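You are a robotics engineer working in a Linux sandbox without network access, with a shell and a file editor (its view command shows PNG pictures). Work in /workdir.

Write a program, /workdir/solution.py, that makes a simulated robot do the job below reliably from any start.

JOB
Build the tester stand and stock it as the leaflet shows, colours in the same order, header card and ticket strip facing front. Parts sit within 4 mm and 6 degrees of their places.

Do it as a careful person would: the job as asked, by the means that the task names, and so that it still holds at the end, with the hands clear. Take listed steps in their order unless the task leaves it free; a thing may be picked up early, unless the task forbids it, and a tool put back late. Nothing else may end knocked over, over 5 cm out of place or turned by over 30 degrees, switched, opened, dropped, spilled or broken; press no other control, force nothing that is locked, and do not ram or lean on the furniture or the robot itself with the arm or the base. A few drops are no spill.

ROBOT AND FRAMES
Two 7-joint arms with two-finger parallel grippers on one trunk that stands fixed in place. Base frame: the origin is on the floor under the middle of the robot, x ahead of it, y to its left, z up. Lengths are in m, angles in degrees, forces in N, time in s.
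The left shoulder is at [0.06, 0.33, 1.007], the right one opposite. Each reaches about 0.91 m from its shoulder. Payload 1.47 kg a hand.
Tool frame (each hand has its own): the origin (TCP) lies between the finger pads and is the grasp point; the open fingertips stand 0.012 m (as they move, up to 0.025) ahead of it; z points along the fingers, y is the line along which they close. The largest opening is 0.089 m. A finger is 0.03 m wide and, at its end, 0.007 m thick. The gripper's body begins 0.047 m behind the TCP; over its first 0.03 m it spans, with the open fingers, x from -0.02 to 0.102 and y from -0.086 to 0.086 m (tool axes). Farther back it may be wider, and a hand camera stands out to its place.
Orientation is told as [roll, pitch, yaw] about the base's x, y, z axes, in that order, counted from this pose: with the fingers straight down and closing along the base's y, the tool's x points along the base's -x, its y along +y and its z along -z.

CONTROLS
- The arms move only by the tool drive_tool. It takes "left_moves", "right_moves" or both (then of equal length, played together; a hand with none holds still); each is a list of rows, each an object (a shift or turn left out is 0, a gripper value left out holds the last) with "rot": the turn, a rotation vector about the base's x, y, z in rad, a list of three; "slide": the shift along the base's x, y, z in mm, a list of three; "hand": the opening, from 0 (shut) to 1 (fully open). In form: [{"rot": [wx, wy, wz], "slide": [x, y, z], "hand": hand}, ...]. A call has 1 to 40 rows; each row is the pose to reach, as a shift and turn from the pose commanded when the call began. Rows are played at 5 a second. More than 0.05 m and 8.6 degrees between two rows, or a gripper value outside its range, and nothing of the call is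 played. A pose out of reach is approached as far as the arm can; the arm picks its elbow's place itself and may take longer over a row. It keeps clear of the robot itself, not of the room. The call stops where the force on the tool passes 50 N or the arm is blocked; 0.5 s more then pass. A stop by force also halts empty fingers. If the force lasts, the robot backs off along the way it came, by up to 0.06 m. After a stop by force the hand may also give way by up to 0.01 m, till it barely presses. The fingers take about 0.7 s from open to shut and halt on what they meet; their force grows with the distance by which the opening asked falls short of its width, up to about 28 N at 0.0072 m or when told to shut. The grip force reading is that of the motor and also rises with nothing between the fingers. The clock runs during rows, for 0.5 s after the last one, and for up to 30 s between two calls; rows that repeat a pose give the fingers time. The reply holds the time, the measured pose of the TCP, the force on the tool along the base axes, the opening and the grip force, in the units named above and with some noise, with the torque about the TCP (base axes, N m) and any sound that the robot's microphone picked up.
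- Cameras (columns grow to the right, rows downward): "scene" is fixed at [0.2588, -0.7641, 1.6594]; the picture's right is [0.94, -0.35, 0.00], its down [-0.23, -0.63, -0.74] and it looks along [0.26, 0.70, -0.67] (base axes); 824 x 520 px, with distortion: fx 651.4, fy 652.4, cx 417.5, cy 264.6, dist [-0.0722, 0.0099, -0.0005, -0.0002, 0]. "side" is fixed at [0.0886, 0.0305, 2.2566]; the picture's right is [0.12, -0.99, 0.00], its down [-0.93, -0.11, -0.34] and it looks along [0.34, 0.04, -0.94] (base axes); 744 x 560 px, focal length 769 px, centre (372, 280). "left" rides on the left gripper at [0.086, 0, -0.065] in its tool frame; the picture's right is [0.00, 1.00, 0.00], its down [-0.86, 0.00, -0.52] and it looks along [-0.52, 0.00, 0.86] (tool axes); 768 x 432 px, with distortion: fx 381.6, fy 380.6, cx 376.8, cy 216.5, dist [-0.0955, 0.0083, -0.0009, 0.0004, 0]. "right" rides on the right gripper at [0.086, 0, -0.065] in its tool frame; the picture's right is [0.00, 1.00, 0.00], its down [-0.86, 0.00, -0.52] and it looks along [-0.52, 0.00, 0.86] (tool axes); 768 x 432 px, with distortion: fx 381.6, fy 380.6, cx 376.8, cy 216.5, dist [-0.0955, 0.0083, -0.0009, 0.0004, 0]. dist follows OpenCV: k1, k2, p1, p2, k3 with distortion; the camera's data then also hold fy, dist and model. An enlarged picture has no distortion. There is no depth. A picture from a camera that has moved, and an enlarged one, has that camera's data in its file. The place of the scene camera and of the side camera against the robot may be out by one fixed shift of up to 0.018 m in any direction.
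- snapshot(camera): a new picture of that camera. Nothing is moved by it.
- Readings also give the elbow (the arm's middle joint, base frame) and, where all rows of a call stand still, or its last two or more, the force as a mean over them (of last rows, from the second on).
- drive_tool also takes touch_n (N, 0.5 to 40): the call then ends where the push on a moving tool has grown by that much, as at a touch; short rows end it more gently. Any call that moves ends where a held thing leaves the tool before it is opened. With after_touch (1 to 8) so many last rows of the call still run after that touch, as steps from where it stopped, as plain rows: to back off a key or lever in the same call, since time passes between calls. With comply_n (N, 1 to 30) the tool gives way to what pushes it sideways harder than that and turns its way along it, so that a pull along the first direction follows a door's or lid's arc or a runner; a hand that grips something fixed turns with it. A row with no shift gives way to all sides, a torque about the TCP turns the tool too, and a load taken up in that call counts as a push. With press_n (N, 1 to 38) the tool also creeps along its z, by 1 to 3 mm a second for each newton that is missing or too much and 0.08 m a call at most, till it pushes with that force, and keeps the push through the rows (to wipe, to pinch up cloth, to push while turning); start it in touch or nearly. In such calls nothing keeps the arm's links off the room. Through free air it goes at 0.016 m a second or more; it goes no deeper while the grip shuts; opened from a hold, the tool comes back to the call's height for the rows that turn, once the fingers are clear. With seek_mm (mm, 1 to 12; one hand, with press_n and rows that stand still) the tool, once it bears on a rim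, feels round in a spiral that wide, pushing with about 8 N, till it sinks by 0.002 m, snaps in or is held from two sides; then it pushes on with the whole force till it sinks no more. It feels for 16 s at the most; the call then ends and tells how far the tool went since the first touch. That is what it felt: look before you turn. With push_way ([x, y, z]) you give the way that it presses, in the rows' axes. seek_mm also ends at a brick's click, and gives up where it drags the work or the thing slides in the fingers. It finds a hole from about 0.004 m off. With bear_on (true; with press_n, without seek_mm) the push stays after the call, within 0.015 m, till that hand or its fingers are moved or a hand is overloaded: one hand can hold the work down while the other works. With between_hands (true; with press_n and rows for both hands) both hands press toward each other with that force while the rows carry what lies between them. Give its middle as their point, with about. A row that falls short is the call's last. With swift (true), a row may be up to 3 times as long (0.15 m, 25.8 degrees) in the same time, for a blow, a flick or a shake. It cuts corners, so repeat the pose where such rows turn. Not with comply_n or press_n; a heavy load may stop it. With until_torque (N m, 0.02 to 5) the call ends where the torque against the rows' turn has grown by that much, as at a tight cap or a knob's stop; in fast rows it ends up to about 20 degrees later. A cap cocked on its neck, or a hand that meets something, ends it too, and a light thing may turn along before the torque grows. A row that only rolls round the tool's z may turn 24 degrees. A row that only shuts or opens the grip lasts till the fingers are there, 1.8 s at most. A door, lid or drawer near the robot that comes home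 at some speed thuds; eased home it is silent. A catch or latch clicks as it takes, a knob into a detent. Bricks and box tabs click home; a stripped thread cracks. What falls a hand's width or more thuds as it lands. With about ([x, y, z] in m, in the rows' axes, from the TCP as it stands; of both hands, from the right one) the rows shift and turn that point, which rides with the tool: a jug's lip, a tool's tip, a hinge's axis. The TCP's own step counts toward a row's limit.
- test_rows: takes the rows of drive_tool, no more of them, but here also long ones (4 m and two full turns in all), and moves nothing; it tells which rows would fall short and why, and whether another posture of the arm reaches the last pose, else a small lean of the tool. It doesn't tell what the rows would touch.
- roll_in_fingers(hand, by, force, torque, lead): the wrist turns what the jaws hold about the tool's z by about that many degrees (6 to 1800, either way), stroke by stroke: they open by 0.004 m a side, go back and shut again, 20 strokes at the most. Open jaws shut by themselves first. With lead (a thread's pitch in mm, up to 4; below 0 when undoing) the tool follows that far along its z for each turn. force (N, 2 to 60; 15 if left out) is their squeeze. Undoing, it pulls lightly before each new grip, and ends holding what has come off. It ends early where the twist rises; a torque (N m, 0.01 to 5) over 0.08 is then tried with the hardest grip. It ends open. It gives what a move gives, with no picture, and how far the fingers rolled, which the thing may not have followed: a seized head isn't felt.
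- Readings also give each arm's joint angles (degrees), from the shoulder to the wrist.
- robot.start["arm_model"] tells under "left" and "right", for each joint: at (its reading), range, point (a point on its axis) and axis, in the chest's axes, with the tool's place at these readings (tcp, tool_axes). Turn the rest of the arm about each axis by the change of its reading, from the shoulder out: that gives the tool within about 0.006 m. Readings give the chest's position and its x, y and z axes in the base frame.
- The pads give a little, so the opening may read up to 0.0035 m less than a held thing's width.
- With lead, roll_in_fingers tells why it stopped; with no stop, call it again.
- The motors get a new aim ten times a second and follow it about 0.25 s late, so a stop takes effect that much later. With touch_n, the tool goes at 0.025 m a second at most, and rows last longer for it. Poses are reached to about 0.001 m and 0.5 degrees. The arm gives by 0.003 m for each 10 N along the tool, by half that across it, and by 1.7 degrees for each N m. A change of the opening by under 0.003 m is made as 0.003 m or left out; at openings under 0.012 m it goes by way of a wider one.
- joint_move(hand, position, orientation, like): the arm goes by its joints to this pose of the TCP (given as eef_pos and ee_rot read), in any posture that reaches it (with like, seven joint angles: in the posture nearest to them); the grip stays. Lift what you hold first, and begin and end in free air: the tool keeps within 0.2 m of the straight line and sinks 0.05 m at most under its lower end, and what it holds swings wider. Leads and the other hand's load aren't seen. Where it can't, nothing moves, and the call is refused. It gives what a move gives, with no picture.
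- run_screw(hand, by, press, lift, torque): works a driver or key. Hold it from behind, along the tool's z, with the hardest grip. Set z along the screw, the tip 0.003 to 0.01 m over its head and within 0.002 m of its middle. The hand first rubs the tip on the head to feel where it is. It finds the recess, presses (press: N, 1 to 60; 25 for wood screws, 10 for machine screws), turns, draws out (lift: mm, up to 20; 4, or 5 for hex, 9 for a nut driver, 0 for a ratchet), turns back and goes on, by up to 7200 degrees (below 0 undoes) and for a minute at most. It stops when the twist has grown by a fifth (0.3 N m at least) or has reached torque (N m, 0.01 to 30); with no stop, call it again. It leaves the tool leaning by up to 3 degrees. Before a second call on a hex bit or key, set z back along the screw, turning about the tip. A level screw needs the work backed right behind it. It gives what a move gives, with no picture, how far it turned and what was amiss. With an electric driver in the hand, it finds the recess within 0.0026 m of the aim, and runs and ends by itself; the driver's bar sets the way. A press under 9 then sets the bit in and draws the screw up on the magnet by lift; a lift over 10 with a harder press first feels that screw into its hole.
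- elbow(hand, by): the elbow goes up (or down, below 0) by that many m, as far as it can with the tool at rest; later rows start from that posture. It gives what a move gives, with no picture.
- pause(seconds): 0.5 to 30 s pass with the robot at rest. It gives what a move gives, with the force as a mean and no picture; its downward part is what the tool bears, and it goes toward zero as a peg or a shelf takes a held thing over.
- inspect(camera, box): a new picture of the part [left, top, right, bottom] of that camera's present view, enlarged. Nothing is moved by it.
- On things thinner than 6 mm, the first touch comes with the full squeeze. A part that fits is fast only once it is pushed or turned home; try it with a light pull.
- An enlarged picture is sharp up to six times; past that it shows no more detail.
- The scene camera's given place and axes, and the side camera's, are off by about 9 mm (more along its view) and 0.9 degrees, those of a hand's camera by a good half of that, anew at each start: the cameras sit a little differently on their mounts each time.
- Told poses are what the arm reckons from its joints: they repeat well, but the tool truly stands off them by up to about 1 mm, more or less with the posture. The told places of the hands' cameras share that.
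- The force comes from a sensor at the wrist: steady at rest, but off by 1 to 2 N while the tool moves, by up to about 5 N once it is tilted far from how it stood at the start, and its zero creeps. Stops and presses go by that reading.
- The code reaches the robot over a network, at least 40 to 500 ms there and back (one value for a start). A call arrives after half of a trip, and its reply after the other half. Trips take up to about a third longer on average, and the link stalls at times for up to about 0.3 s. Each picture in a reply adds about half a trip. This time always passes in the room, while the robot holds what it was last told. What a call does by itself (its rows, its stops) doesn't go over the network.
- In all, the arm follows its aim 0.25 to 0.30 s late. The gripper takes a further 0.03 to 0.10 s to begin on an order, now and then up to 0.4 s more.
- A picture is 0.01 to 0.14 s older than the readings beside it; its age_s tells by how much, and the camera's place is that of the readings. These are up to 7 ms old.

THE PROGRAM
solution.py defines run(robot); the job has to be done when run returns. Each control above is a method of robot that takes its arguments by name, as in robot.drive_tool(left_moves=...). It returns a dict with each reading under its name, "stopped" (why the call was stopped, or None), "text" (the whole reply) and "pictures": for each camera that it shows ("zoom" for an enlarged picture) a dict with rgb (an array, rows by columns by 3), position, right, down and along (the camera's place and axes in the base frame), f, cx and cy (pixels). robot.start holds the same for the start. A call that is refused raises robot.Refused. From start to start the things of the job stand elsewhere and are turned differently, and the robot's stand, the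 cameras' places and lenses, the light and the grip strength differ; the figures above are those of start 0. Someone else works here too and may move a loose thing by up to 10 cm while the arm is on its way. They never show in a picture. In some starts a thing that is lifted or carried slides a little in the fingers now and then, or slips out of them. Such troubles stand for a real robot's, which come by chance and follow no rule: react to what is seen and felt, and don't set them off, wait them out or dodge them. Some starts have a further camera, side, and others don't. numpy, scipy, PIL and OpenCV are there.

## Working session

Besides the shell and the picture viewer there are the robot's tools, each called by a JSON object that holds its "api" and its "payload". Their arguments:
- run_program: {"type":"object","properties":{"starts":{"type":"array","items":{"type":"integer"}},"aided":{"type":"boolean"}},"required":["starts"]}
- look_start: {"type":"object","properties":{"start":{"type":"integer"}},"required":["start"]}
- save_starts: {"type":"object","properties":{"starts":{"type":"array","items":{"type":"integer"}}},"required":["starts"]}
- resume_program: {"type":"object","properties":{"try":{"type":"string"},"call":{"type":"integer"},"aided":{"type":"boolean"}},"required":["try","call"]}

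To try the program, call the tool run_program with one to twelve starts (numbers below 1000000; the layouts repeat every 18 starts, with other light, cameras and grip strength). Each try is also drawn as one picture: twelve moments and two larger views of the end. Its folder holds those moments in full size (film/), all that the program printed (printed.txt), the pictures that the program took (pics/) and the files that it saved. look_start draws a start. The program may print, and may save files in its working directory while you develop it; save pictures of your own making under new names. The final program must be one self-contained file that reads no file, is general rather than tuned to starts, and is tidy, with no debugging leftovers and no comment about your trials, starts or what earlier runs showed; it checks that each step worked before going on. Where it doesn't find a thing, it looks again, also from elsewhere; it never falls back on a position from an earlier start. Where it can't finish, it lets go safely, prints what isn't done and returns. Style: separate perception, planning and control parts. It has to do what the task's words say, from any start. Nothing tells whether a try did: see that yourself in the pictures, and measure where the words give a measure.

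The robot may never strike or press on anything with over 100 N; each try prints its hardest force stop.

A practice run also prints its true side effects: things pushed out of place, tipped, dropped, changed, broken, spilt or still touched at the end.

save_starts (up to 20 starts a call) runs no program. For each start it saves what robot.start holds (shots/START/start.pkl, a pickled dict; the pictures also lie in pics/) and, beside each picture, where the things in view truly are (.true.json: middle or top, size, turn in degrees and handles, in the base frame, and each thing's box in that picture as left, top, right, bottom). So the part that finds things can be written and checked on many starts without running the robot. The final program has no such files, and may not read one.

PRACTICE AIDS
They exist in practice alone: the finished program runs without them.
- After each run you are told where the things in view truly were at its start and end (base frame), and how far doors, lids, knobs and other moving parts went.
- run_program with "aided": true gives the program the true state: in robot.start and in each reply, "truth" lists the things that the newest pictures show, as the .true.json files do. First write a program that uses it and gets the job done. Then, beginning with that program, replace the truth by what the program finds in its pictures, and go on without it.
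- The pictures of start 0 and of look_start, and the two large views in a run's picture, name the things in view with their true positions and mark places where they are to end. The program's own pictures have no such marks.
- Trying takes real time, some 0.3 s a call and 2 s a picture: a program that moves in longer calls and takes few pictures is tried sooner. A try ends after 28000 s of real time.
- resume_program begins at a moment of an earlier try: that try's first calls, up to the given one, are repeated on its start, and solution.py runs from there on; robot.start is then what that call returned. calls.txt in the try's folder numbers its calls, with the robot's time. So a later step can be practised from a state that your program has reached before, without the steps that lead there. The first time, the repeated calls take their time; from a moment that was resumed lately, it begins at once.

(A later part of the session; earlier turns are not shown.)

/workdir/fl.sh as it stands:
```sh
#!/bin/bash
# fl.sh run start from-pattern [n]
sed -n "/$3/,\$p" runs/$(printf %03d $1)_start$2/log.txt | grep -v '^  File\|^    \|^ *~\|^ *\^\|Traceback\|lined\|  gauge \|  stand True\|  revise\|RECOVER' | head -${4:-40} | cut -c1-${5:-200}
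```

View /workdir/view/a.png

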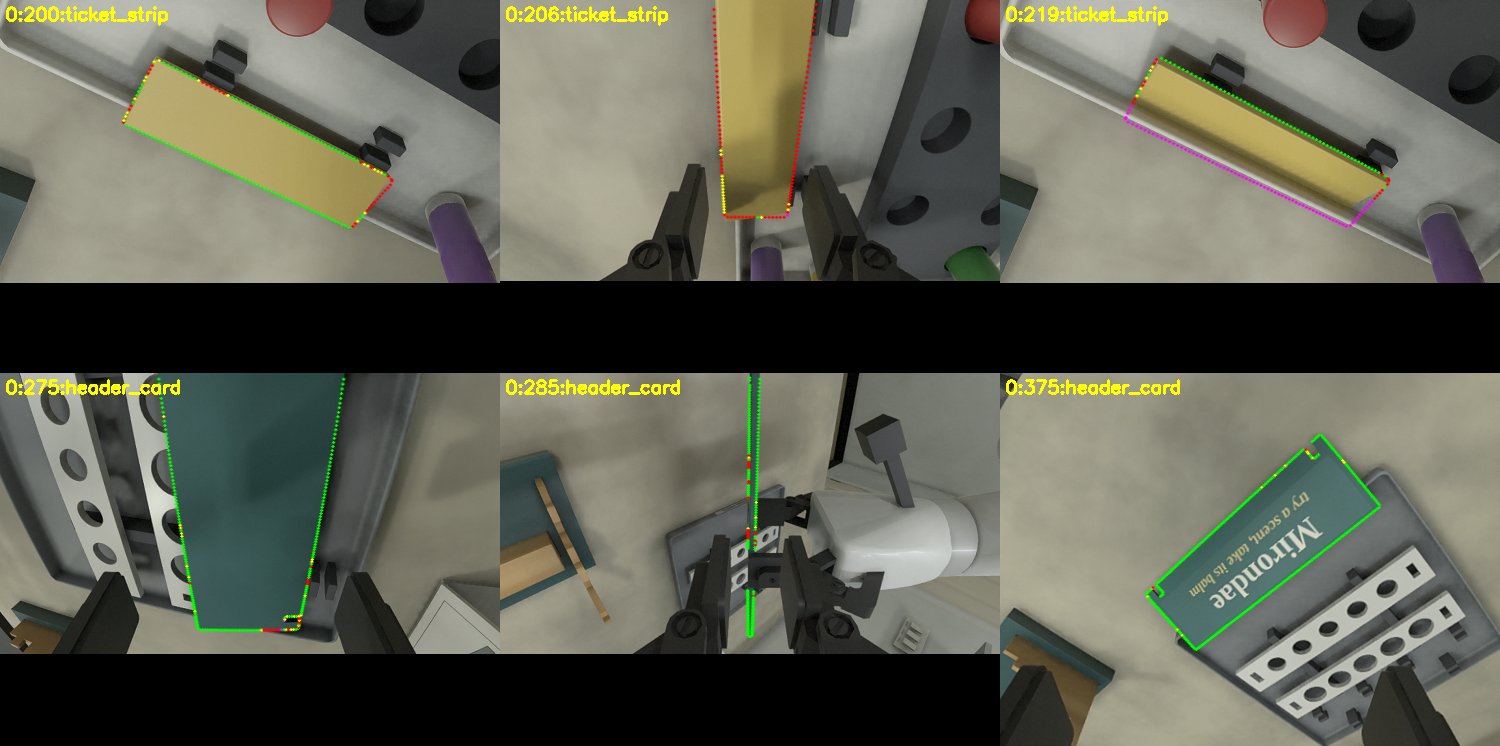

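```bash
cd /workdir && sed -n '/PICK riser/,/PICK right/p' runs/022_start3/log.txt | cut -c1-190; echo; ./fl.sh 22 3 'DROPPED ticket' 9 170;  echo; ./fl.sh 22 1 'DROPPED blue' 40 170; echo; ./fl.sh 22 4 'DROPPED green' 26 170
```

```text
[42] PICK riser [440.4 319.7 740.5] t 109.3
[46]   confirm riser True m0.95 [-0.5 -0.8 -0.1|0.2 -0.1 -0.2] T[1.1 1.5 0.9] t0
[50]   confirm riser True m0.94 [2.7 0.0 -0.2|0.0 0.4 -0.0] T[0.4 -1.2 0.8] t0
[52] SEAT riser left w34.0 hand [-2.3 0.0 40.6|-0.0 -179.8 0.0]
[55]   gauge* riser off [-2.8 0.1 26.3|0.2 0.2 0.2] share 0.95/0.94 dh [-1.5 0.9 -3.9|0.2 0.2 -0.0] ds 1.0 T[1.1 -0.1 0.8] t0 w34.0
[59]   gauge riser off [0.5 -0.2 9.0|0.1 0.2 0.2] share 0.95/0.93 dh [-0.1 -0.8 -0.4|-0.1 0.0 0.0] ds 0.4 T[0.4 -0.4 1.4] t0 w34.0
[60]   lined [-0.0 -0.1 7.2|0.1 0.2 0.2]
[61]   touch left short by [ 0.32 -0.73  2.26] [-0.5, 0.0, 1.1]
[64]   gauge riser off [1.7 0.7 10.1|0.1 -2.2 0.1] share 0.91/0.93 dh [0.8 -0.0 0.4|0.0 -2.0 -0.0] ds 0.2 T[0.4 -0.8 0.5] t2 w34.0
[66]   lined [0.4 0.4 7.3|0.1 0.0 0.0]
[67]   touch left short by [ 0.94 -0.67  5.76] [-0.6, 0.0, 0.1]
[70]   gauge* riser off [0.5 0.7 9.3|0.1 -0.0 0.1] share 0.95/0.92 dh [-0.1 0.5 0.2|0.1 -0.0 0.1] ds 0.2 T[0.5 -0.2 0.8] t0 w34.0
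[72]   lined [0.0 -0.1 7.4|0.2 -0.0 0.1]
[73]   touch left short by [-0.81 -0.22  2.84] [-0.7, -0.1, 1.3]
[76]   gauge riser off [1.2 -0.7 9.4|0.1 -2.3 0.2] share 0.93/0.94 dh [1.1 -0.5 0.2|-0.1 -1.7 -0.0] ds 0.4 T[0.9 -0.5 0.8] t2 w34.0
[80]   lined [0.1 0.2 7.3|-0.1 0.0 -0.1]
[81]   touch left short by [ 0.59 -0.6   5.87] [-0.8, -0.4, 0.6]
[84]   gauge* riser off [0.4 -0.1 9.2|0.2 -0.2 -0.1] share 0.91/0.94 dh [-0.1 0.3 -0.1|0.1 -0.1 0.0] ds 0.4 T[0.7 0.0 0.7] t0 w34.0
[86]   lined [0.3 -0.2 7.7|0.1 -0.2 -0.1]
[87]   touch left short by [ 0.18 -0.01  2.82] [-0.4, -0.7, 0.3]
[90]   gauge riser off [0.9 0.7 10.1|0.1 -2.2 -0.1] share 0.89/0.94 dh [0.6 -0.3 0.3|-0.1 -1.6 -0.0] ds 0.3 T[0.3 -0.2 1.5] t2 w34.0
[92]   lined [0.4 0.1 7.1|-0.2 -0.3 -0.1]
[93]   touch left short by [ 0.19 -0.1   2.89] [-0.6, -0.1, 0.5]
[93] !! TROUBLE the riser did not go in
[93] RECOVER riser 1
[97]   revise [401.  39. 771.]
[103]   stand True [-1.1 0.9 -0.0|0.0 0.0 0.1] T[1.6 0.5 0.9] t0
[103] SEAT riser left w34.0 hand [-2.9 0.1 43.9|0.0 175.0 -0.2]
[108]   gauge* riser off [-0.2 1.3 30.9|-0.0 -1.9 -0.0] share 0.92/0.92 dh [0.7 0.2 0.2|0.1 -1.5 0.1] ds 1.5 T[0.1 -0.4 1.3] t2 w34.0
[112]   gauge riser off [-0.1 0.4 9.3|-0.3 -0.1 -0.0] share 0.91/0.91 dh [-0.1 -0.2 -0.1|-0.1 0.1 -0.0] ds 0.2 T[0.2 -0.8 0.7] t0 w34.0
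[113]   lined [-0.0 0.4 7.7|0.1 -0.2 0.0]
[114]   touch left short by [ 0.56 -0.3   5.89] [-0.3, -0.4, 0.5]
[117]   gauge riser off [0.1 0.6 9.2|0.2 -0.2 -0.1] share 0.94/0.91 dh [0.1 0.1 0.1|0.1 0.1 0.0] ds 0.2 T[0.2 -1.2 0.7] t0 w34.0
[121]   lined [0.5 0.1 7.0|-0.3 -0.1 -0.0]
[122]   touch left short by [-0.22  0.04  2.82] [-0.6, -0.2, 1.3]
[125]   gauge* riser off [1.1 0.7 9.6|0.1 -2.3 0.0] share 0.90/0.90 dh [0.5 0.1 -0.0|0.1 -1.8 0.0] ds 0.0 T[0.3 -0.5 1.0] t2 w34.0
[128]   lined [-0.0 0.0 7.3|0.0 -0.1 0.2]
[129]   touch left short by [-0.17 -0.12  2.64] [-0.3, -0.4, 1.1]
[132]   gauge riser off [1.0 0.5 10.2|-0.0 -2.2 0.3] share 0.89/0.90 dh [0.7 -0.2 0.2|-0.1 -1.7 -0.0] ds 0.2 T[0.4 -0.4 0.6] t2 w34.0
[137]   lined [0.2 -0.1 6.9|-0.1 -0.0 0.1]
[138]   touch left short by [ 0.46 -0.42  5.78] [-0.4, -0.3, 0.2]
[141]   gauge* riser off [0.5 0.5 9.4|-0.0 -0.0 0.1] share 0.91/0.93 dh [0.1 0.6 0.1|0.1 0.0 -0.0] ds 0.3 T[0.6 -0.4 0.8] t0 w34.0
[144]   lined [-0.1 0.3 6.9|-0.0 -0.0 0.1]
[149]   settled riser True m1.32 off [0.3 0.7 0.0|0.7 -0.2 0.1] home True T[1.3 -1.1 1.4] t0
[156] PICK right side [715.5 281.7 746.1] t 255.2

[249] DROPPED ticket strip up 13
[249] !! TROUBLE dropped on purpose
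[258]   seek ticket strip ['0.77', '1.00', '1.36'] [ 557. -210.  755.] tilt 126 yaw -90 T[1.3 -0.4 0.5] t54
[258] PICK ticket strip [ 544.4 -210.4  764. ] t 446.5
[260]   confirm ticket strip True m1.23 [0.1 0.2 -0.5|-0.1 -0.6 -0.3] T[0.8 -0.4 0.7] t54
[260]   ink ticket strip (np.True_, np.float64(0.0), 0.5)
[260] !! TROUBLE no hand can get at the ticket strip
[267]   seek ticket strip ['0.86', '1.00', '1.35'] [ 557. -211.  755.] tilt 127 yaw 90 T[1.3 -0.6 0.5] t54
[267] PICK ticket strip [ 544.5 -210.6  764.1] t 469.0

[349] DROPPED blue balm up 47
[349] !! TROUBLE dropped on purpose
[358]   confirm ticket strip False m0.85 [0.0 0.0 0.0|0.0 0.0 0.0] T[-5.4 5.9 -6.1] t0
[358]   seek ticket strip ['1.10', '1.10'] [ 572. -219.  760.] tilt 0 yaw -89 T[1.5 -0.1 0.1] t0
[358]   seek blue balm ['0.36', '1.07', '1.10'] [494. -20. 750.] tilt 90 yaw -112 T[1.6 -0.5 0.2] t90
[365] PICK blue balm [480.7 -50.3 749.9] t 673.4
[365] !! TROUBLE no hand can get at the blue balm
[372]   seek blue balm ['0.42', '1.11', '1.15'] [494. -19. 750.] tilt 90 yaw -112 T[1.5 0.4 0.3] t90
[372] PICK blue balm [480.7 -50.1 750.4] t 697.1
[372] !! TROUBLE no hand can get at the blue balm
[379]   seek blue balm ['0.45', '1.11', '1.14'] [494. -19. 750.] tilt 90 yaw -112 T[1.6 0.4 0.2] t90
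[379] PICK blue balm [480.8 -50.1 750.2] t 721.0
[379] !! TROUBLE no hand can get at the blue balm
[386]   seek blue balm ['0.47', '1.09', '1.15'] [494. -19. 750.] tilt 90 yaw -112 T[1.6 0.3 0.3] t90
[386] PICK blue balm [480.8 -50.2 750.4] t 744.9
[386] !! TROUBLE no hand can get at the blue balm
[393]   seek blue balm ['0.45', '1.05', '1.08'] [494. -18. 750.] tilt 90 yaw 68 T[1.6 0.7 0.1] t90
[393] PICK blue balm [480.7 -49.7 750. ] t 769.0
[396]   confirm blue balm True m0.90 [-0.3 0.3 -1.8|-0.6 1.0 -0.0] T[0.2 -0.7 -0.0] t90
[398]   touch right short by [ 4.81 -1.53 18.16] [-0.1, 0.4, 0.3]
[398] !! TROUBLE the hand met something at the blue balm
[398] GAVE UP blue balm
[398] PICK red balm [ 627.9 -169.5  746.3] t 784.4
[402]   confirm red balm True m1.07 [0.1 -0.4 -0.0|-0.0 0.0 -0.0] T[0.7 0.9 0.3] t0
[406]   confirm red balm True m0.97 [-0.1 -0.1 -0.1|-0.0 -0.1 -0.0] T[0.7 1.0 0.2] t0
[410] DROPPED red balm up 29
[410] !! TROUBLE dropped on purpose
[419]   seek red balm ['0.96', '1.20'] [ 620. -159.  792.] tilt 0 yaw 128 T[0.6 -0.3 -0.0] t0
[419] PICK red balm [ 619.5 -159.2  758. ] t 831.8
[422]   confirm red balm True m1.15 [-0.7 0.2 -0.1|0.6 0.4 0.0] T[1.0 -0.0 -0.2] t0
[426]   confirm red balm True m1.08 [0.5 0.5 -0.2|0.3 -0.1 -0.0] T[0.6 -0.4 -0.3] t0
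[428] SEAT red balm right w19.2 hand [8.0 -0.0 75.7|122.2 -122.2 -10.3]
[428] !! TROUBLE there is no free way for the right hand
numpy.linalg.LinAlgError: SVD did not converge


[260] DROPPED green bottle up 6
[260] !! TROUBLE dropped on purpose
[269]   confirm blue balm False m0.02 [0.0 0.0 0.0|0.0 0.0 0.0] T[-6.4 31.6 23.5] t90
[269]   seek green bottle ['0.52', '0.62', '1.15'] [ 706. -343.  788.] tilt 44 yaw -63 T[-1.2 -2.0 3.2] t44
[269]   seek blue balm ['0.37', '1.19'] [ 717. -424.  752.] tilt 90 yaw 98 T[-0.2 -2.2 1.8] t90
[269] PICK green bottle [ 692.5 -316.3  757.2] t 482.3
[272]   confirm green bottle False m0.28 [0.0 0.0 0.0|0.0 0.0 0.0] T[-1.2 -2.0 3.2] t44
[272] !! TROUBLE the green bottle is not where it was
[280]   seek green bottle ['0.45', '0.64', '1.15'] [ 706. -343.  788.] tilt 44 yaw -64 T[-1.2 -1.8 3.2] t44
[280] PICK green bottle [ 692.5 -316.1  757.2] t 514.3
[283]   confirm green bottle False m0.36 [0.0 0.0 0.0|0.0 0.0 0.0] T[-1.2 -1.8 3.2] t44
[283] !! TROUBLE the green bottle is not where it was
[291]   seek green bottle ['0.49', '0.65', '1.18'] [ 706. -343.  788.] tilt 44 yaw -63 T[-1.2 -1.8 3.3] t44
[291] PICK green bottle [ 692.4 -316.2  757.3] t 546.0
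[294]   confirm green bottle False m0.31 [0.0 0.0 0.0|0.0 0.0 0.0] T[-1.2 -1.8 3.3] t44
[294] !! TROUBLE the green bottle is not where it was
[302]   seek green bottle ['0.48', '0.66', '1.16'] [ 706. -343.  788.] tilt 44 yaw -63 T[-1.3 -1.7 3.4] t44
[302] PICK green bottle [ 692.4 -316.1  757.4] t 577.6
[305]   confirm green bottle False m0.37 [0.0 0.0 0.0|0.0 0.0 0.0] T[-1.3 -1.7 3.4] t44
[305] !! TROUBLE the green bottle is not where it was
[313]   seek green bottle ['0.48', '0.61', '1.20'] [ 706. -343.  788.] tilt 44 yaw -63 T[-1.2 -1.9 3.0] t44
[313] PICK green bottle [ 692.4 -316.3  757. ] t 609.4
[316]   confirm green bottle False m0.33 [0.0 0.0 0.0|0.0 0.0 0.0] T[-1.2 -1.9 3.0] t44
[316] !! TROUBLE the green bottle is not where it was
[316] GAVE UP green bottle
[316] PICK blue balm [ 712.1 -390.4  752.3] t 620.7
```

```bash
cd /workdir && wc -l src/* && cat src/00_head* src/10_geometry* src/20_shapes* src/25_parts*
```

```text
     9 src/00_head.py
    90 src/10_geometry.py
   217 src/20_shapes.py
   229 src/25_parts.py
   249 src/30_vision.py
   159 src/35_search.py
    27 src/37_leaflet.py
   110 src/38_scene.py
   143 src/39_measure.py
    89 src/40_planning.py
   242 src/45_routes.py
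   163 src/50_control.py
    59 src/55_moving.py
   204 src/58_looking.py
   305 src/60_job.py
  2295 total
import itertools
from dataclasses import dataclass
from functools import cached_property, lru_cache

import cv2
import numpy as np
from scipy.ndimage import gaussian_filter1d
from scipy.spatial.transform import Rotation

# ======================================================================================
# Geometry (all lengths in mm, poses as 4 x 4 matrices)
# ======================================================================================

X, Y, Z = np.eye(3)


def unit(v):
    v = np.asarray(v, float)
    return v / np.maximum(np.linalg.norm(v, axis=-1, keepdims=True), 1e-12)


def frame(rotation=np.eye(3), origin=(0, 0, 0)):
    pose = np.eye(4)
    pose[:3, :3], pose[:3, 3] = rotation, origin
    return pose


def shift(x=0.0, y=0.0, z=0.0):
    return frame(origin=(x, y, z))


def turn(axis, degrees):
    return frame(Rotation.from_rotvec(np.radians(degrees) * unit(axis)).as_matrix())


def flat(x, y, z, yaw):
    """An upright pose at this place."""
    return shift(x, y, z) @ turn(Z, yaw)


def inverse(pose):
    back = pose[:3, :3].T
    return frame(back, -back @ pose[:3, 3])


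def carry(pose, points):
    return np.asarray(points, float) @ pose[:3, :3].T + pose[:3, 3]


def twisted(pose, slide, rotvec, centre):
    """The pose after a turn about a point and a shift, both given in base axes."""
    rotation = Rotation.from_rotvec(rotvec).as_matrix()
    return frame(rotation, centre - rotation @ centre + slide) @ pose


def rotvec_between(start, goal):
    return Rotation.from_matrix(goal[:3, :3] @ start[:3, :3].T).as_rotvec()


def angle_between(start, goal):
    return np.degrees(np.linalg.norm(rotvec_between(start, goal)))


def distance(a, b):
    return np.linalg.norm(a[:3, 3] - b[:3, 3])


def between(start, goal, share):
    return twisted(start, share * (goal[:3, 3] - start[:3, 3]), share * rotvec_between(start, goal), start[:3, 3])


def nearest_on(poses, pose):
    """The pose on a line of poses that is nearest to this one."""
    line = [between(a, b, share) for a, b in zip(poses, poses[1:]) for share in np.linspace(0, 1, 12)]
    return min(line, key=lambda other: distance(other, pose))


def yaw_of(pose):
    return np.degrees(np.arctan2(pose[1, 0], pose[0, 0]))


def tilt_of(pose):
    return np.degrees(np.arccos(np.clip(pose[2, 2], -1, 1)))


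def wrap(degrees, period=360.0):
    return (degrees + period / 2) % period - period / 2


def ring(count):
    angles = np.linspace(0, 2 * np.pi, count, endpoint=False)
    return np.stack([np.cos(angles), np.sin(angles), 0 * angles], 1)


def spots(low, high, pitch):
    """The middles of equal stretches, about a pitch long, from low to high."""
    return np.linspace(low, high, 2 * max(1, round((high - low) / pitch)) + 1)[1::2]


# ======================================================================================
# Shapes: what the parts and the gripper look like
# ======================================================================================

# A cue is a mix of log R, G, B that is higher on a part than beside it.
CUES = {
    "white": (0.33, 0.34, 0.33), "teal": (-1.0, 0.4, 0.45), "wood": (1.0, -0.3, -0.7), "gold": (0.5, 0.4, -0.9),
    "red": (1.0, -0.6, -0.4), "yellow": (0.5, 0.4, -0.9), "green": (-0.5, 1.0, -0.5), "blue": (-0.9, 0.0, 0.9),
    "purple": (0.3, -1.0, 0.7),
}


def rows_of(*fields):
    return np.stack(np.broadcast_arrays(*fields), 1).astype(float)


class Shape:
    """Convex solids (for hiding and clearance), the edges by which a camera measures them, and for
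    finding them: skin (points and their areas as normals, by colour) and halo (points just outside)."""

    SPACING = 2.0

    def __init__(self, colour=None):
        self.colour = colour
        self.solids, self.corner_sets, self.barrels, self.skin = [], [], [], {}
        self.colours = set()
        self.edges = np.zeros((0, 6, 3))
        self.halo = np.zeros((0, 3, 3))

    @cached_property
    def corners(self):
        return np.vstack(self.corner_sets)

    @cached_property
    def middle(self):
        return (self.corners.min(0) + self.corners.max(0)) / 2

    @cached_property
    def sizes(self):
        return np.ptp(self.corners, axis=0)

    @property
    def stands_on_edge(self):
        return self.sizes[:2].min() < 8

    @cached_property
    def radius(self):
        return np.linalg.norm(self.corners - self.middle, axis=1).max()

    @cached_property
    def wires(self):
        """Points along the edges of the solids, for measuring clearances."""
        points = []
        for corners in self.corner_sets:
            box = [(k, k | bit) for k in range(8) for bit in (1, 2, 4) if not k & bit]
            for a, b in box if len(corners) == 8 else [(k, k + 12) for k in range(12)]:
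                points.append(np.linspace(corners[a], corners[b], 2 + int(np.linalg.norm(corners[b] - corners[a]) / 6)))
        return np.vstack(points)

    def box(self, low, high, pose=np.eye(4)):
        normals = np.vstack([np.eye(3), -np.eye(3)]) @ pose[:3, :3].T
        self.solids.append((normals, np.r_[high, np.negative(low)] + normals @ pose[:3, 3]))
        self.corner_sets.append(carry(pose, list(itertools.product(*zip(low, high)))))

    def cylinder(self, radius, low, high, colour):
        around = ring(12)
        self.solids.append((np.vstack([around, Z, -Z]), np.r_[[radius] * 12, high, -low]))
        self.corner_sets.append(np.vstack([around * radius + low * Z, around * radius + high * Z]))
        if colour == self.colour:
            self.barrels.append((radius, low, high))
        around, lean = ring(8), 0.42 * np.cross(Z, ring(8))
        heights = spots(low, high, 16)
        for z in heights:
            self.paint(colour, radius * around + z * Z, around * 0.79 * radius * (high - low) / len(heights))
            self.halo = np.concatenate([self.halo, rows_of((radius + 4) * around + z * Z, around + lean, around - lean)])

    def paint(self, colour, points, area):
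        self.colours.add(colour)
        patch = rows_of(np.reshape(points, (-1, 3)), area)
        self.skin[colour] = np.concatenate([self.skin.get(colour, np.zeros((0, 2, 3))), patch])

    def painted_box(self, low, high, pitch):
        self.box(low, high)
        lines = [spots(a, b, pitch) for a, b in zip(low, high)]
        for axis, (level, sign) in itertools.product(range(3), ((low, -1), (high, 1))):
            points = list(itertools.product(*lines[:axis], [level[axis]], *lines[axis + 1:]))
            area = np.delete(np.subtract(high, low), axis).prod() / len(points)
            self.paint(self.colour, points, sign * area * np.eye(3)[axis])

    def _add(self, points, tangent, face, wall, cue, rim):
        """An edge lies between a face and a wall. A rim (the wall's height) counts whenever its
        face is seen; other edges count only where they are part of the outline."""
        edges = rows_of(points, tangent, face, wall, CUES[cue], np.full(3, rim))
        self.edges = np.concatenate([self.edges, edges])
        if cue == self.colour:
            point, _, face, wall = edges[len(edges) % 12 // 2::12, :4].transpose(1, 0, 2)
            halo = rows_of(point + 2 * wall, face, -face) if rim else rows_of(point + 3.5 * (face + wall), face, wall)
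            self.halo = np.concatenate([self.halo, halo])

    def line(self, a, b, face, wall, cue, rim=0.0):
        a, b = np.array(a, float), np.array(b, float)
        length = np.linalg.norm(b - a)
        inset = min(1.5, length / 3)
        steps = np.linspace(inset, length - inset, max(2, int(length / self.SPACING)))[:, None]
        self._add(a + steps * unit(b - a), unit(b - a), face, wall, cue, rim)

    def loop(self, points, face, cue, rim=0.0):
        """The edges round a face, which lies to the left of them when seen from outside."""
        for a, b in zip(points, np.roll(points, -1, 0)):
            self.line(a, b, face, unit(np.cross(np.subtract(b, a), face)), cue, rim)

    def opening(self, xs, ys, z, depth):
        self.loop([(xs[0], ys[0], z), (xs[0], ys[1], z), (xs[1], ys[1], z), (xs[1], ys[0], z)], Z, "white", depth)

    def circle(self, centre, radius, face, cue, depth=0.0):
        """The end of a cylinder or, with a depth, the rim of a hole."""
        out = ring(int(2 * np.pi * radius / 1.5))
        self._add(centre + radius * out, np.cross(Z, out), face, -out if depth else out, cue, depth)

    def band(self, radius, z, away):
        """The line round a cylinder where the shape's colour ends; it is absent toward away."""
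        out = ring(int(2 * np.pi * radius / 1.5))
        edges = rows_of(radius * out + z * Z, np.cross(Z, out), out, away, CUES[self.colour], np.full(3, 1e-3))
        self.edges = np.concatenate([self.edges, edges])

    def prism(self, outline, through):
        """All outline edges of a polygon that is drawn out along a vector."""
        outline, through = np.array(outline, float), np.array(through, float)
        self.loop(outline + through, unit(through), self.colour)
        self.loop(outline[::-1], -unit(through), self.colour)
        walls = unit(np.cross(np.roll(outline, -1, 0) - outline, through))
        for corner, before, after in zip(outline, np.roll(walls, 1, 0), walls):
            if np.cross(before, after) @ through > 0:
                self.line(corner, corner + through, before, after, self.colour)

    def edges_seen_from(self, eye):
        """The edges, with the outlines of the round parts as they appear from this point."""
        found = [self.edges]
        away = np.hypot(eye[0], eye[1])
        for (radius, low, high), sign in itertools.product(self.barrels, (-1, 1)):
            if away > radius + 4:
                heights = np.arange(low + 1.5, high - 1, self.SPACING)[:, None]
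                angle = np.arctan2(eye[1], eye[0]) + sign * np.arccos(radius / away)
                out = np.array([np.cos(angle), np.sin(angle), 0])
                lean = 0.3 * np.cross(Z, out)
                found.append(rows_of(radius * out + heights * Z, Z, out + lean, out - lean, CUES[self.colour], np.zeros(3)))
        return np.concatenate(found)

    def gap_to(self, points):
        """How far these points are outside the shape (a low estimate; below 0 inside)."""
        return np.min([(points @ normals.T - limits).max(-1) for normals, limits in self.solids], 0)

    def first_hits(self, eye, rays, margin):
        """At what multiple of its length each ray from the eye enters the shape (infinite if it misses)."""
        hits = np.full(len(rays), np.inf)
        for normals, limits in self.solids:
            room = limits + margin - normals @ eye
            if room.min() > 0:
                continue
            rate = rays @ normals.T
            at = room / np.where(np.abs(rate) < 1e-9, 1e-9, rate)
            enter = np.where(rate <= -1e-9, at, 0).max(1)
            leave = np.where(rate > -1e-9, at, np.inf).min(1)
            hits = np.where(enter < leave, np.minimum(hits, enter), hits)
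        return hits


class Body:
    """A shape at a pose."""

    def __init__(self, name, shape, pose):
        self.name, self.shape, self.pose = name, shape, pose

    def at(self, pose):
        return Body(self.name, self.shape, pose)

    def corners(self):
        return carry(self.pose, self.shape.corners)

    def middle(self):
        return carry(self.pose, self.shape.middle)

    def top(self):
        return self.corners()[:, 2].max()

    def gap_to(self, others, enough=15.0):
        """The least distance to any of the others (below 0 if they overlap), as far as it is under enough."""
        gap, middle = enough, self.middle()
        for other in others:
            if np.linalg.norm(other.middle() - middle) < self.shape.radius + other.shape.radius + gap:
                for solid, wired in ((self, other), (other, self)):
                    points = carry(inverse(solid.pose) @ wired.pose, wired.shape.wires)
                    corners = solid.shape.corners
                    points = points[((points > corners.min(0) - enough) & (points < corners.max(0) + enough)).all(1)]
                    if len(points):
                        gap = min(gap, solid.shape.gap_to(points).min())
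        return gap


def free_lengths(eye, sights, bodies, margin):
    """How far these sight lines (unit vectors) run from the eye before they meet one of the bodies."""
    lengths = np.full(len(sights), np.inf)
    for body in bodies:
        offset = body.middle() - eye
        near = offset @ offset - np.maximum(sights @ offset, 0) ** 2 < (body.shape.radius + 3) ** 2
        if near.any():
            back = inverse(body.pose)
            hits = body.shape.first_hits(carry(back, eye), sights[near] @ back[:3, :3].T, margin)
            lengths[near] = np.minimum(lengths[near], hits)
    return lengths


def unhidden(eye, points, bodies, margin=1.5):
    """Which of the points are seen from the eye, past the bodies."""
    return free_lengths(eye, unit(points - eye), bodies, margin) >= np.linalg.norm(points - eye, axis=1)


# Part frames: x along the stand (to the right as seen from its front), y to the back, z up from the foot.
COLOURS = ("red", "yellow", "green", "blue", "purple")
HOLES = np.arange(-2, 3) * 36.0
SIDE_X = 102.0
TRAY_RIM = 16.0
PAD_THICKNESS = 7.0
PARTS_TRAY_FRONT = -97.0
LEAFLET_DOT_HEIGHT, LEAFLET_DOT_PITCH = 52.0, 13.75
SIDE_OUTLINE = [(-56, 0), (56, 0), (56, 112), (51.4, 112), (51.4, 92), (46.8, 92), (46.8, 112), (40, 112), (40, 72),
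                (24, 72), (24, 84), (8, 84), (8, 72), (-8, 72), (-8, 38), (-24, 38), (-24, 50), (-40, 50), (-40, 38),
                (-56, 38)]


def block_shape(length, depth, height, colour, pitch):
    shape, x, y = Shape(colour), length / 2, depth / 2
    shape.painted_box((-x, -y, 0), (x, y, height), pitch)
    shape.prism([(-x, -y, 0), (x, -y, 0), (x, y, 0), (-x, y, 0)], height * Z)
    return shape


def plinth_shape():
    shape = block_shape(240, 140, 18, "teal", 40)
    for x in (-SIDE_X, SIDE_X):
        shape.opening((x - 3.6, x + 3.6), (-50.6, 62.6), 18, 12)
    shape.opening((-60.8, 60.8), (-62.7, -57.3), 18, 12)
    shape.opening((-90.8, 90.8), (4.2, 39.8), 18, 6)
    return shape


def side_shape():
    shape = Shape("wood")
    shape.prism([(-3, y, z) for y, z in SIDE_OUTLINE], 6 * X)
    for (front, back), (low, high) in (((-56, -8), (0, 38)), ((-40, -24), (38, 50)), ((-8, 56), (0, 72)),
                                       ((8, 24), (72, 84)), ((40, 56), (72, 112))):
        shape.painted_box((-3, front, low), (3, back, high), 20)
    return shape


def shelf_shape(hole):
    shape = Shape("white")
    shape.box((-116, -21, 0), (116, 21, 6))
    shape.prism([(-116, -21, 0), (116, -21, 0), (116, 21, 0), (-116, 21, 0)], 6 * Z)
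    for z, face in ((6, Z), (0, -Z)):
        rails = [(x, y, z) for x in spots(-116, 116, 22) for y in (-17, 17)]
        webs = [(x + sign * (hole / 2 + 2), 0, z) for x in HOLES for sign in (-1, 1)]
        shape.paint("white", rails + webs, 250 * face)
        for x in HOLES:
            shape.circle((x, 0, z), hole / 2, face, "white", 6)
    for x in (-SIDE_X, SIDE_X):
        shape.opening((x - 4.05, x + 4.05), (-8.85, 8.85), 6, 6)
    return shape


def header_shape():
    shape = Shape("teal")
    notches = [(x + dx, z) for x in (-SIDE_X, SIDE_X) for dx, z in ((-3.5, 0), (-3.5, 12), (3.5, 12), (3.5, 0))]
    shape.prism([(x, 2, z) for x, z in [(-116, 0)] + notches + [(116, 0), (116, 80), (-116, 80)]], -4 * Y)
    shape.painted_box((-116, -2, 0), (116, 2, 80), 26)
    return shape


def round_shape(colour, cylinders):
    """Cylinders on one another, each given as (radius, low, high, colour)."""
    shape = Shape(colour)
    for cylinder in cylinders:
        shape.cylinder(*cylinder)
    for (radius, low, high, paint), face in ((cylinders[0], -Z), (cylinders[-1], Z)):
        shape.paint(paint, (high if face[2] > 0 else low) * Z + 0.6 * radius * ring(6), 0.52 * radius ** 2 * face)
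    return shape


def bottle_shape(colour):
    shape = round_shape(colour, [(12.8, 0, 41, colour), (13.1, 41, 62, colour), (10, 67, 86, "white")])
    shape.circle(1.0 * Z, 12.9, -Z, colour)
    shape.band(10.2, 68.3, Z)
    shape.circle(86 * Z, 9.5, Z, "white")
    return shape


def balm_shape(colour):
    shape = round_shape(colour, [(10, 0, 8.5, "white"), (9.6, 8.5, 33, colour), (9.9, 33, 68, colour)])
    shape.circle(0 * Z, 9.65, -Z, "white")
    shape.band(9.7, 8.6, -Z)
    shape.circle(67.7 * Z, 9.7, Z, colour)
    return shape


def tray_shape(half, front, back, inserts):
    """A tray with its rim and with inserts, each given as (low corner, high corner)."""
    shape = Shape()
    shape.box((-half, front, 0), (half, back, 4))
    for x in (-half, half - 3):
        shape.box((x, front, 0), (x + 3, back, TRAY_RIM))
    for y in (front, back - 3):
        shape.box((-half, y, 0), (half, y + 3, TRAY_RIM))
    for low, high in inserts:
        shape.box(low, high)
    return shape


def parts_tray_shape():
    """Its origin lies under the middle of the low shelf."""
    bearers = [((x - 5, -29, 0), (x + 5, 103, 20)) for x in (-53, 53)]
    blocks = [(x, 126) for x in (-102, -30, 30, 102)] + [(x, 163) for x in (-74, 74)]
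    holders = [((x - 8, y - 9, 0), (x + 8, y + 9, 20)) for x, y in blocks]
    return tray_shape(137, PARTS_TRAY_FRONT - 1.5, 184, bearers + holders)


def stock_tray_shape():
    """Its origin lies under the middle of the ticket strip."""
    holders = [((x - 8, -8, 0), (x + 8, 8, 16)) for x in (-42, 42)]
    return tray_shape(131, -32, 158, holders + [((-118, 40, 0), (118, 142, 20))])


def leaflet_shape():
    """Its origin lies at the middle of the row of dots."""
    shape = Shape()
    shape.box((-370, -5, -60), (60, 10, 255), turn(X, -29))
    shape.colours.update(CUES)
    return shape


@lru_cache(maxsize=None)
def gripper_shape(opening):
    shape = Shape()
    tip = fingertip_reach(opening)
    half = opening / 2
    for sign in (-1, 1):
        side = turn(Z, 90 - 90 * sign)
        shape.box((-15.5, half, tip - 41), (15.5, half + PAD_THICKNESS, tip), side)
        shape.box((-8, half + PAD_THICKNESS, tip - 41), (8, half + 14, tip - 9), side)
        shape.box((-14, min(half + 2, 30), -50), (14, half + 19, tip - 41), side)
        shape.box((-8, half + 10, -90), (8, np.interp(opening, (0, 22, 44, 89), (53, 64, 73, 87)), tip - 54), side)
    shape.box((-26, -54, -160), (26, 54, -47))
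    shape.box((-48, -48, -290), (48, 48, -160))
    shape.box((-58, -30, -120), (-26, 30, -78))
    shape.box((26, -15, -115), (75, 15, -80))
    shape.box((72, -22, -105), (112, 22, -56))
    return shape


def fingertip_reach(opening):
    return np.interp(opening, (0, 22, 44, 66, 89), (24.5, 25, 23.3, 19.3, 12))


@dataclass(frozen=True)
class Grip:
    """A way to hold a part: the tool's pose in the part's frame, the part's thickness between the fingers,
    how much worse than the best way this is, and how far short the fingertips may stop on what it lies on."""

    hold: np.ndarray
    width: float
    cost: float
    slack: float = 0.0


def grips(tips, yaws, width):
    """Grips from above, for all of these points that the fingertips reach to and yaws (both best first)."""
    return [Grip(tool_pose(tip, yaw, pitch) @ shift(z=-fingertip_reach(width)), width,
                 1.5 * (k > 0) + 0.5 * (k + rank) + abs(pitch) / 5)
            for (k, tip), (rank, yaw), pitch in itertools.product(enumerate(tips), enumerate(yaws), (0, 10, -10, 20, -20))]


def lying_grips(points, depth, width, stances, yaws, slack=0.0):
    """Grips on a part that lies in one of these stances; the fingertips reach this far below one of the points."""
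    return [Grip(shift(*point) @ inverse(stance) @ shift(z=-depth) @ grip.hold, width, 10 + k + 2 * grip.cost, slack)
            for (k, point), stance, grip in itertools.product(enumerate(points), stances, grips([(0, 0, 0)], yaws, width))]


@dataclass(eq=False)
class Part(Body):
    """A body that goes on the stand.

    seat: its pose in the plinth's frame; poise: its pose, from there, when it is let go;
    entry: how far above that it meets its guides; anchors: (name, point in the plinth's frame) of the
    parts that guide it; turns: the yaws under which it stays the same; falls: the ways it can lie
    when it has fallen over, and rescues: the grips on it then; rests: the most that it stands above
    the table in its tray."""

    name: str
    shape: Shape
    seat: np.ndarray
    entry: float
    grips: list
    turns: tuple = (0,)
    anchors: tuple = ()
    falls: tuple = ()
    rescues: tuple = ()
    rests: float = 7.0
    poise: np.ndarray = None
    printed: bool = False
    pose: np.ndarray = None


def parts_in_order(colours):
    """The leaflet's steps 2 to 6, with the stock's colours from left to right."""
    def on_sides(y, z):
        return ("left side", (-SIDE_X, y, z)), ("right side", (SIDE_X, y, z))

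    def along(xs, zs):
        return [(x, 0, z) for z in zs for x in xs]

    ends, across, round_about = (0, 180), (90, 270), tuple(range(0, 360, 15))
    on_face, on_flank = (turn(X, -90), turn(X, 90)), (turn(Y, 90), turn(Y, -90))
    parts = [Part("riser", block_shape(180, 34, 33, "wood", 22), shift(0, 22, 12), 6,
                  grips(along((0, 40, -40), [16]), ends, 34), ends)]
    parts += [Part(name, side_shape(), shift(x, 6, 6), 12, grips([(0, 14, 50)], across, 6), falls=on_flank,
                   rescues=lying_grips([(0, -32, 25)], 4, 50, on_flank, across, 4))
              for name, x in (("right side", SIDE_X), ("left side", -SIDE_X))]
    parts += [Part(name, shelf_shape(hole), shift(0, y, z), 12, grips(along((0, 30, -30), (deep, 1)), ends, 42), ends,
                   on_sides(y, z + 12), rests=22)
              for name, hole, y, z, deep in (("low shelf", 21.7, -26, 44, -5.5), ("high shelf", 28, 22, 78, -9))]
    stock = list(zip(colours, HOLES))[::-1]
    parts += [Part(colour + " bottle", bottle_shape(colour), shift(x, 22, 45), 39, grips([(0, 0, 69)], ends, 20), round_about,
                   (("high shelf", (x, 22, 84)),), on_face[:1], lying_grips(along([0], (30, 18, 40)), 7, 26, on_flank[:1], ends))
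              for colour, x in stock]
    clear_of_neighbour, clear_of_shelf = shift(z=5), shift(0, 0.5, 5.5) @ turn(X, 9)
    parts += [Part(colour + " balm", balm_shape(colour), shift(x, -26, 18), 27, grips([(0, 0, 51)], [90], 19.5), round_about,
                   (("low shelf", (x, -26, 50)),), on_face[:1], lying_grips(along([0], (22, 12)), 6, 19.5, on_flank[:1], ends),
                   poise=clear_of_neighbour) for colour, x in stock]
    parts += [Part("ticket strip", block_shape(120, 4, 32, "gold", 14), shift(0, -60, 6), 6.8, grips([(0, 0, 18)], ends, 4),
                   falls=on_face[:1], rescues=lying_grips(along((43, -43), [16]), 3, 32, on_face, ends, 4),
                   poise=clear_of_shelf, printed=True),
              Part("header card", header_shape(), shift(0, 55.1, 86), 32, grips(along((0, 35, -35), [58]), ends, 4),
                   anchors=on_sides(55.1, 118), falls=on_face[:1],
                   rescues=lying_grips(along((45, -45, 20, -20, 75, -75), [40]), 3, 80, on_face, ends, 4), printed=True)]
    return parts
```

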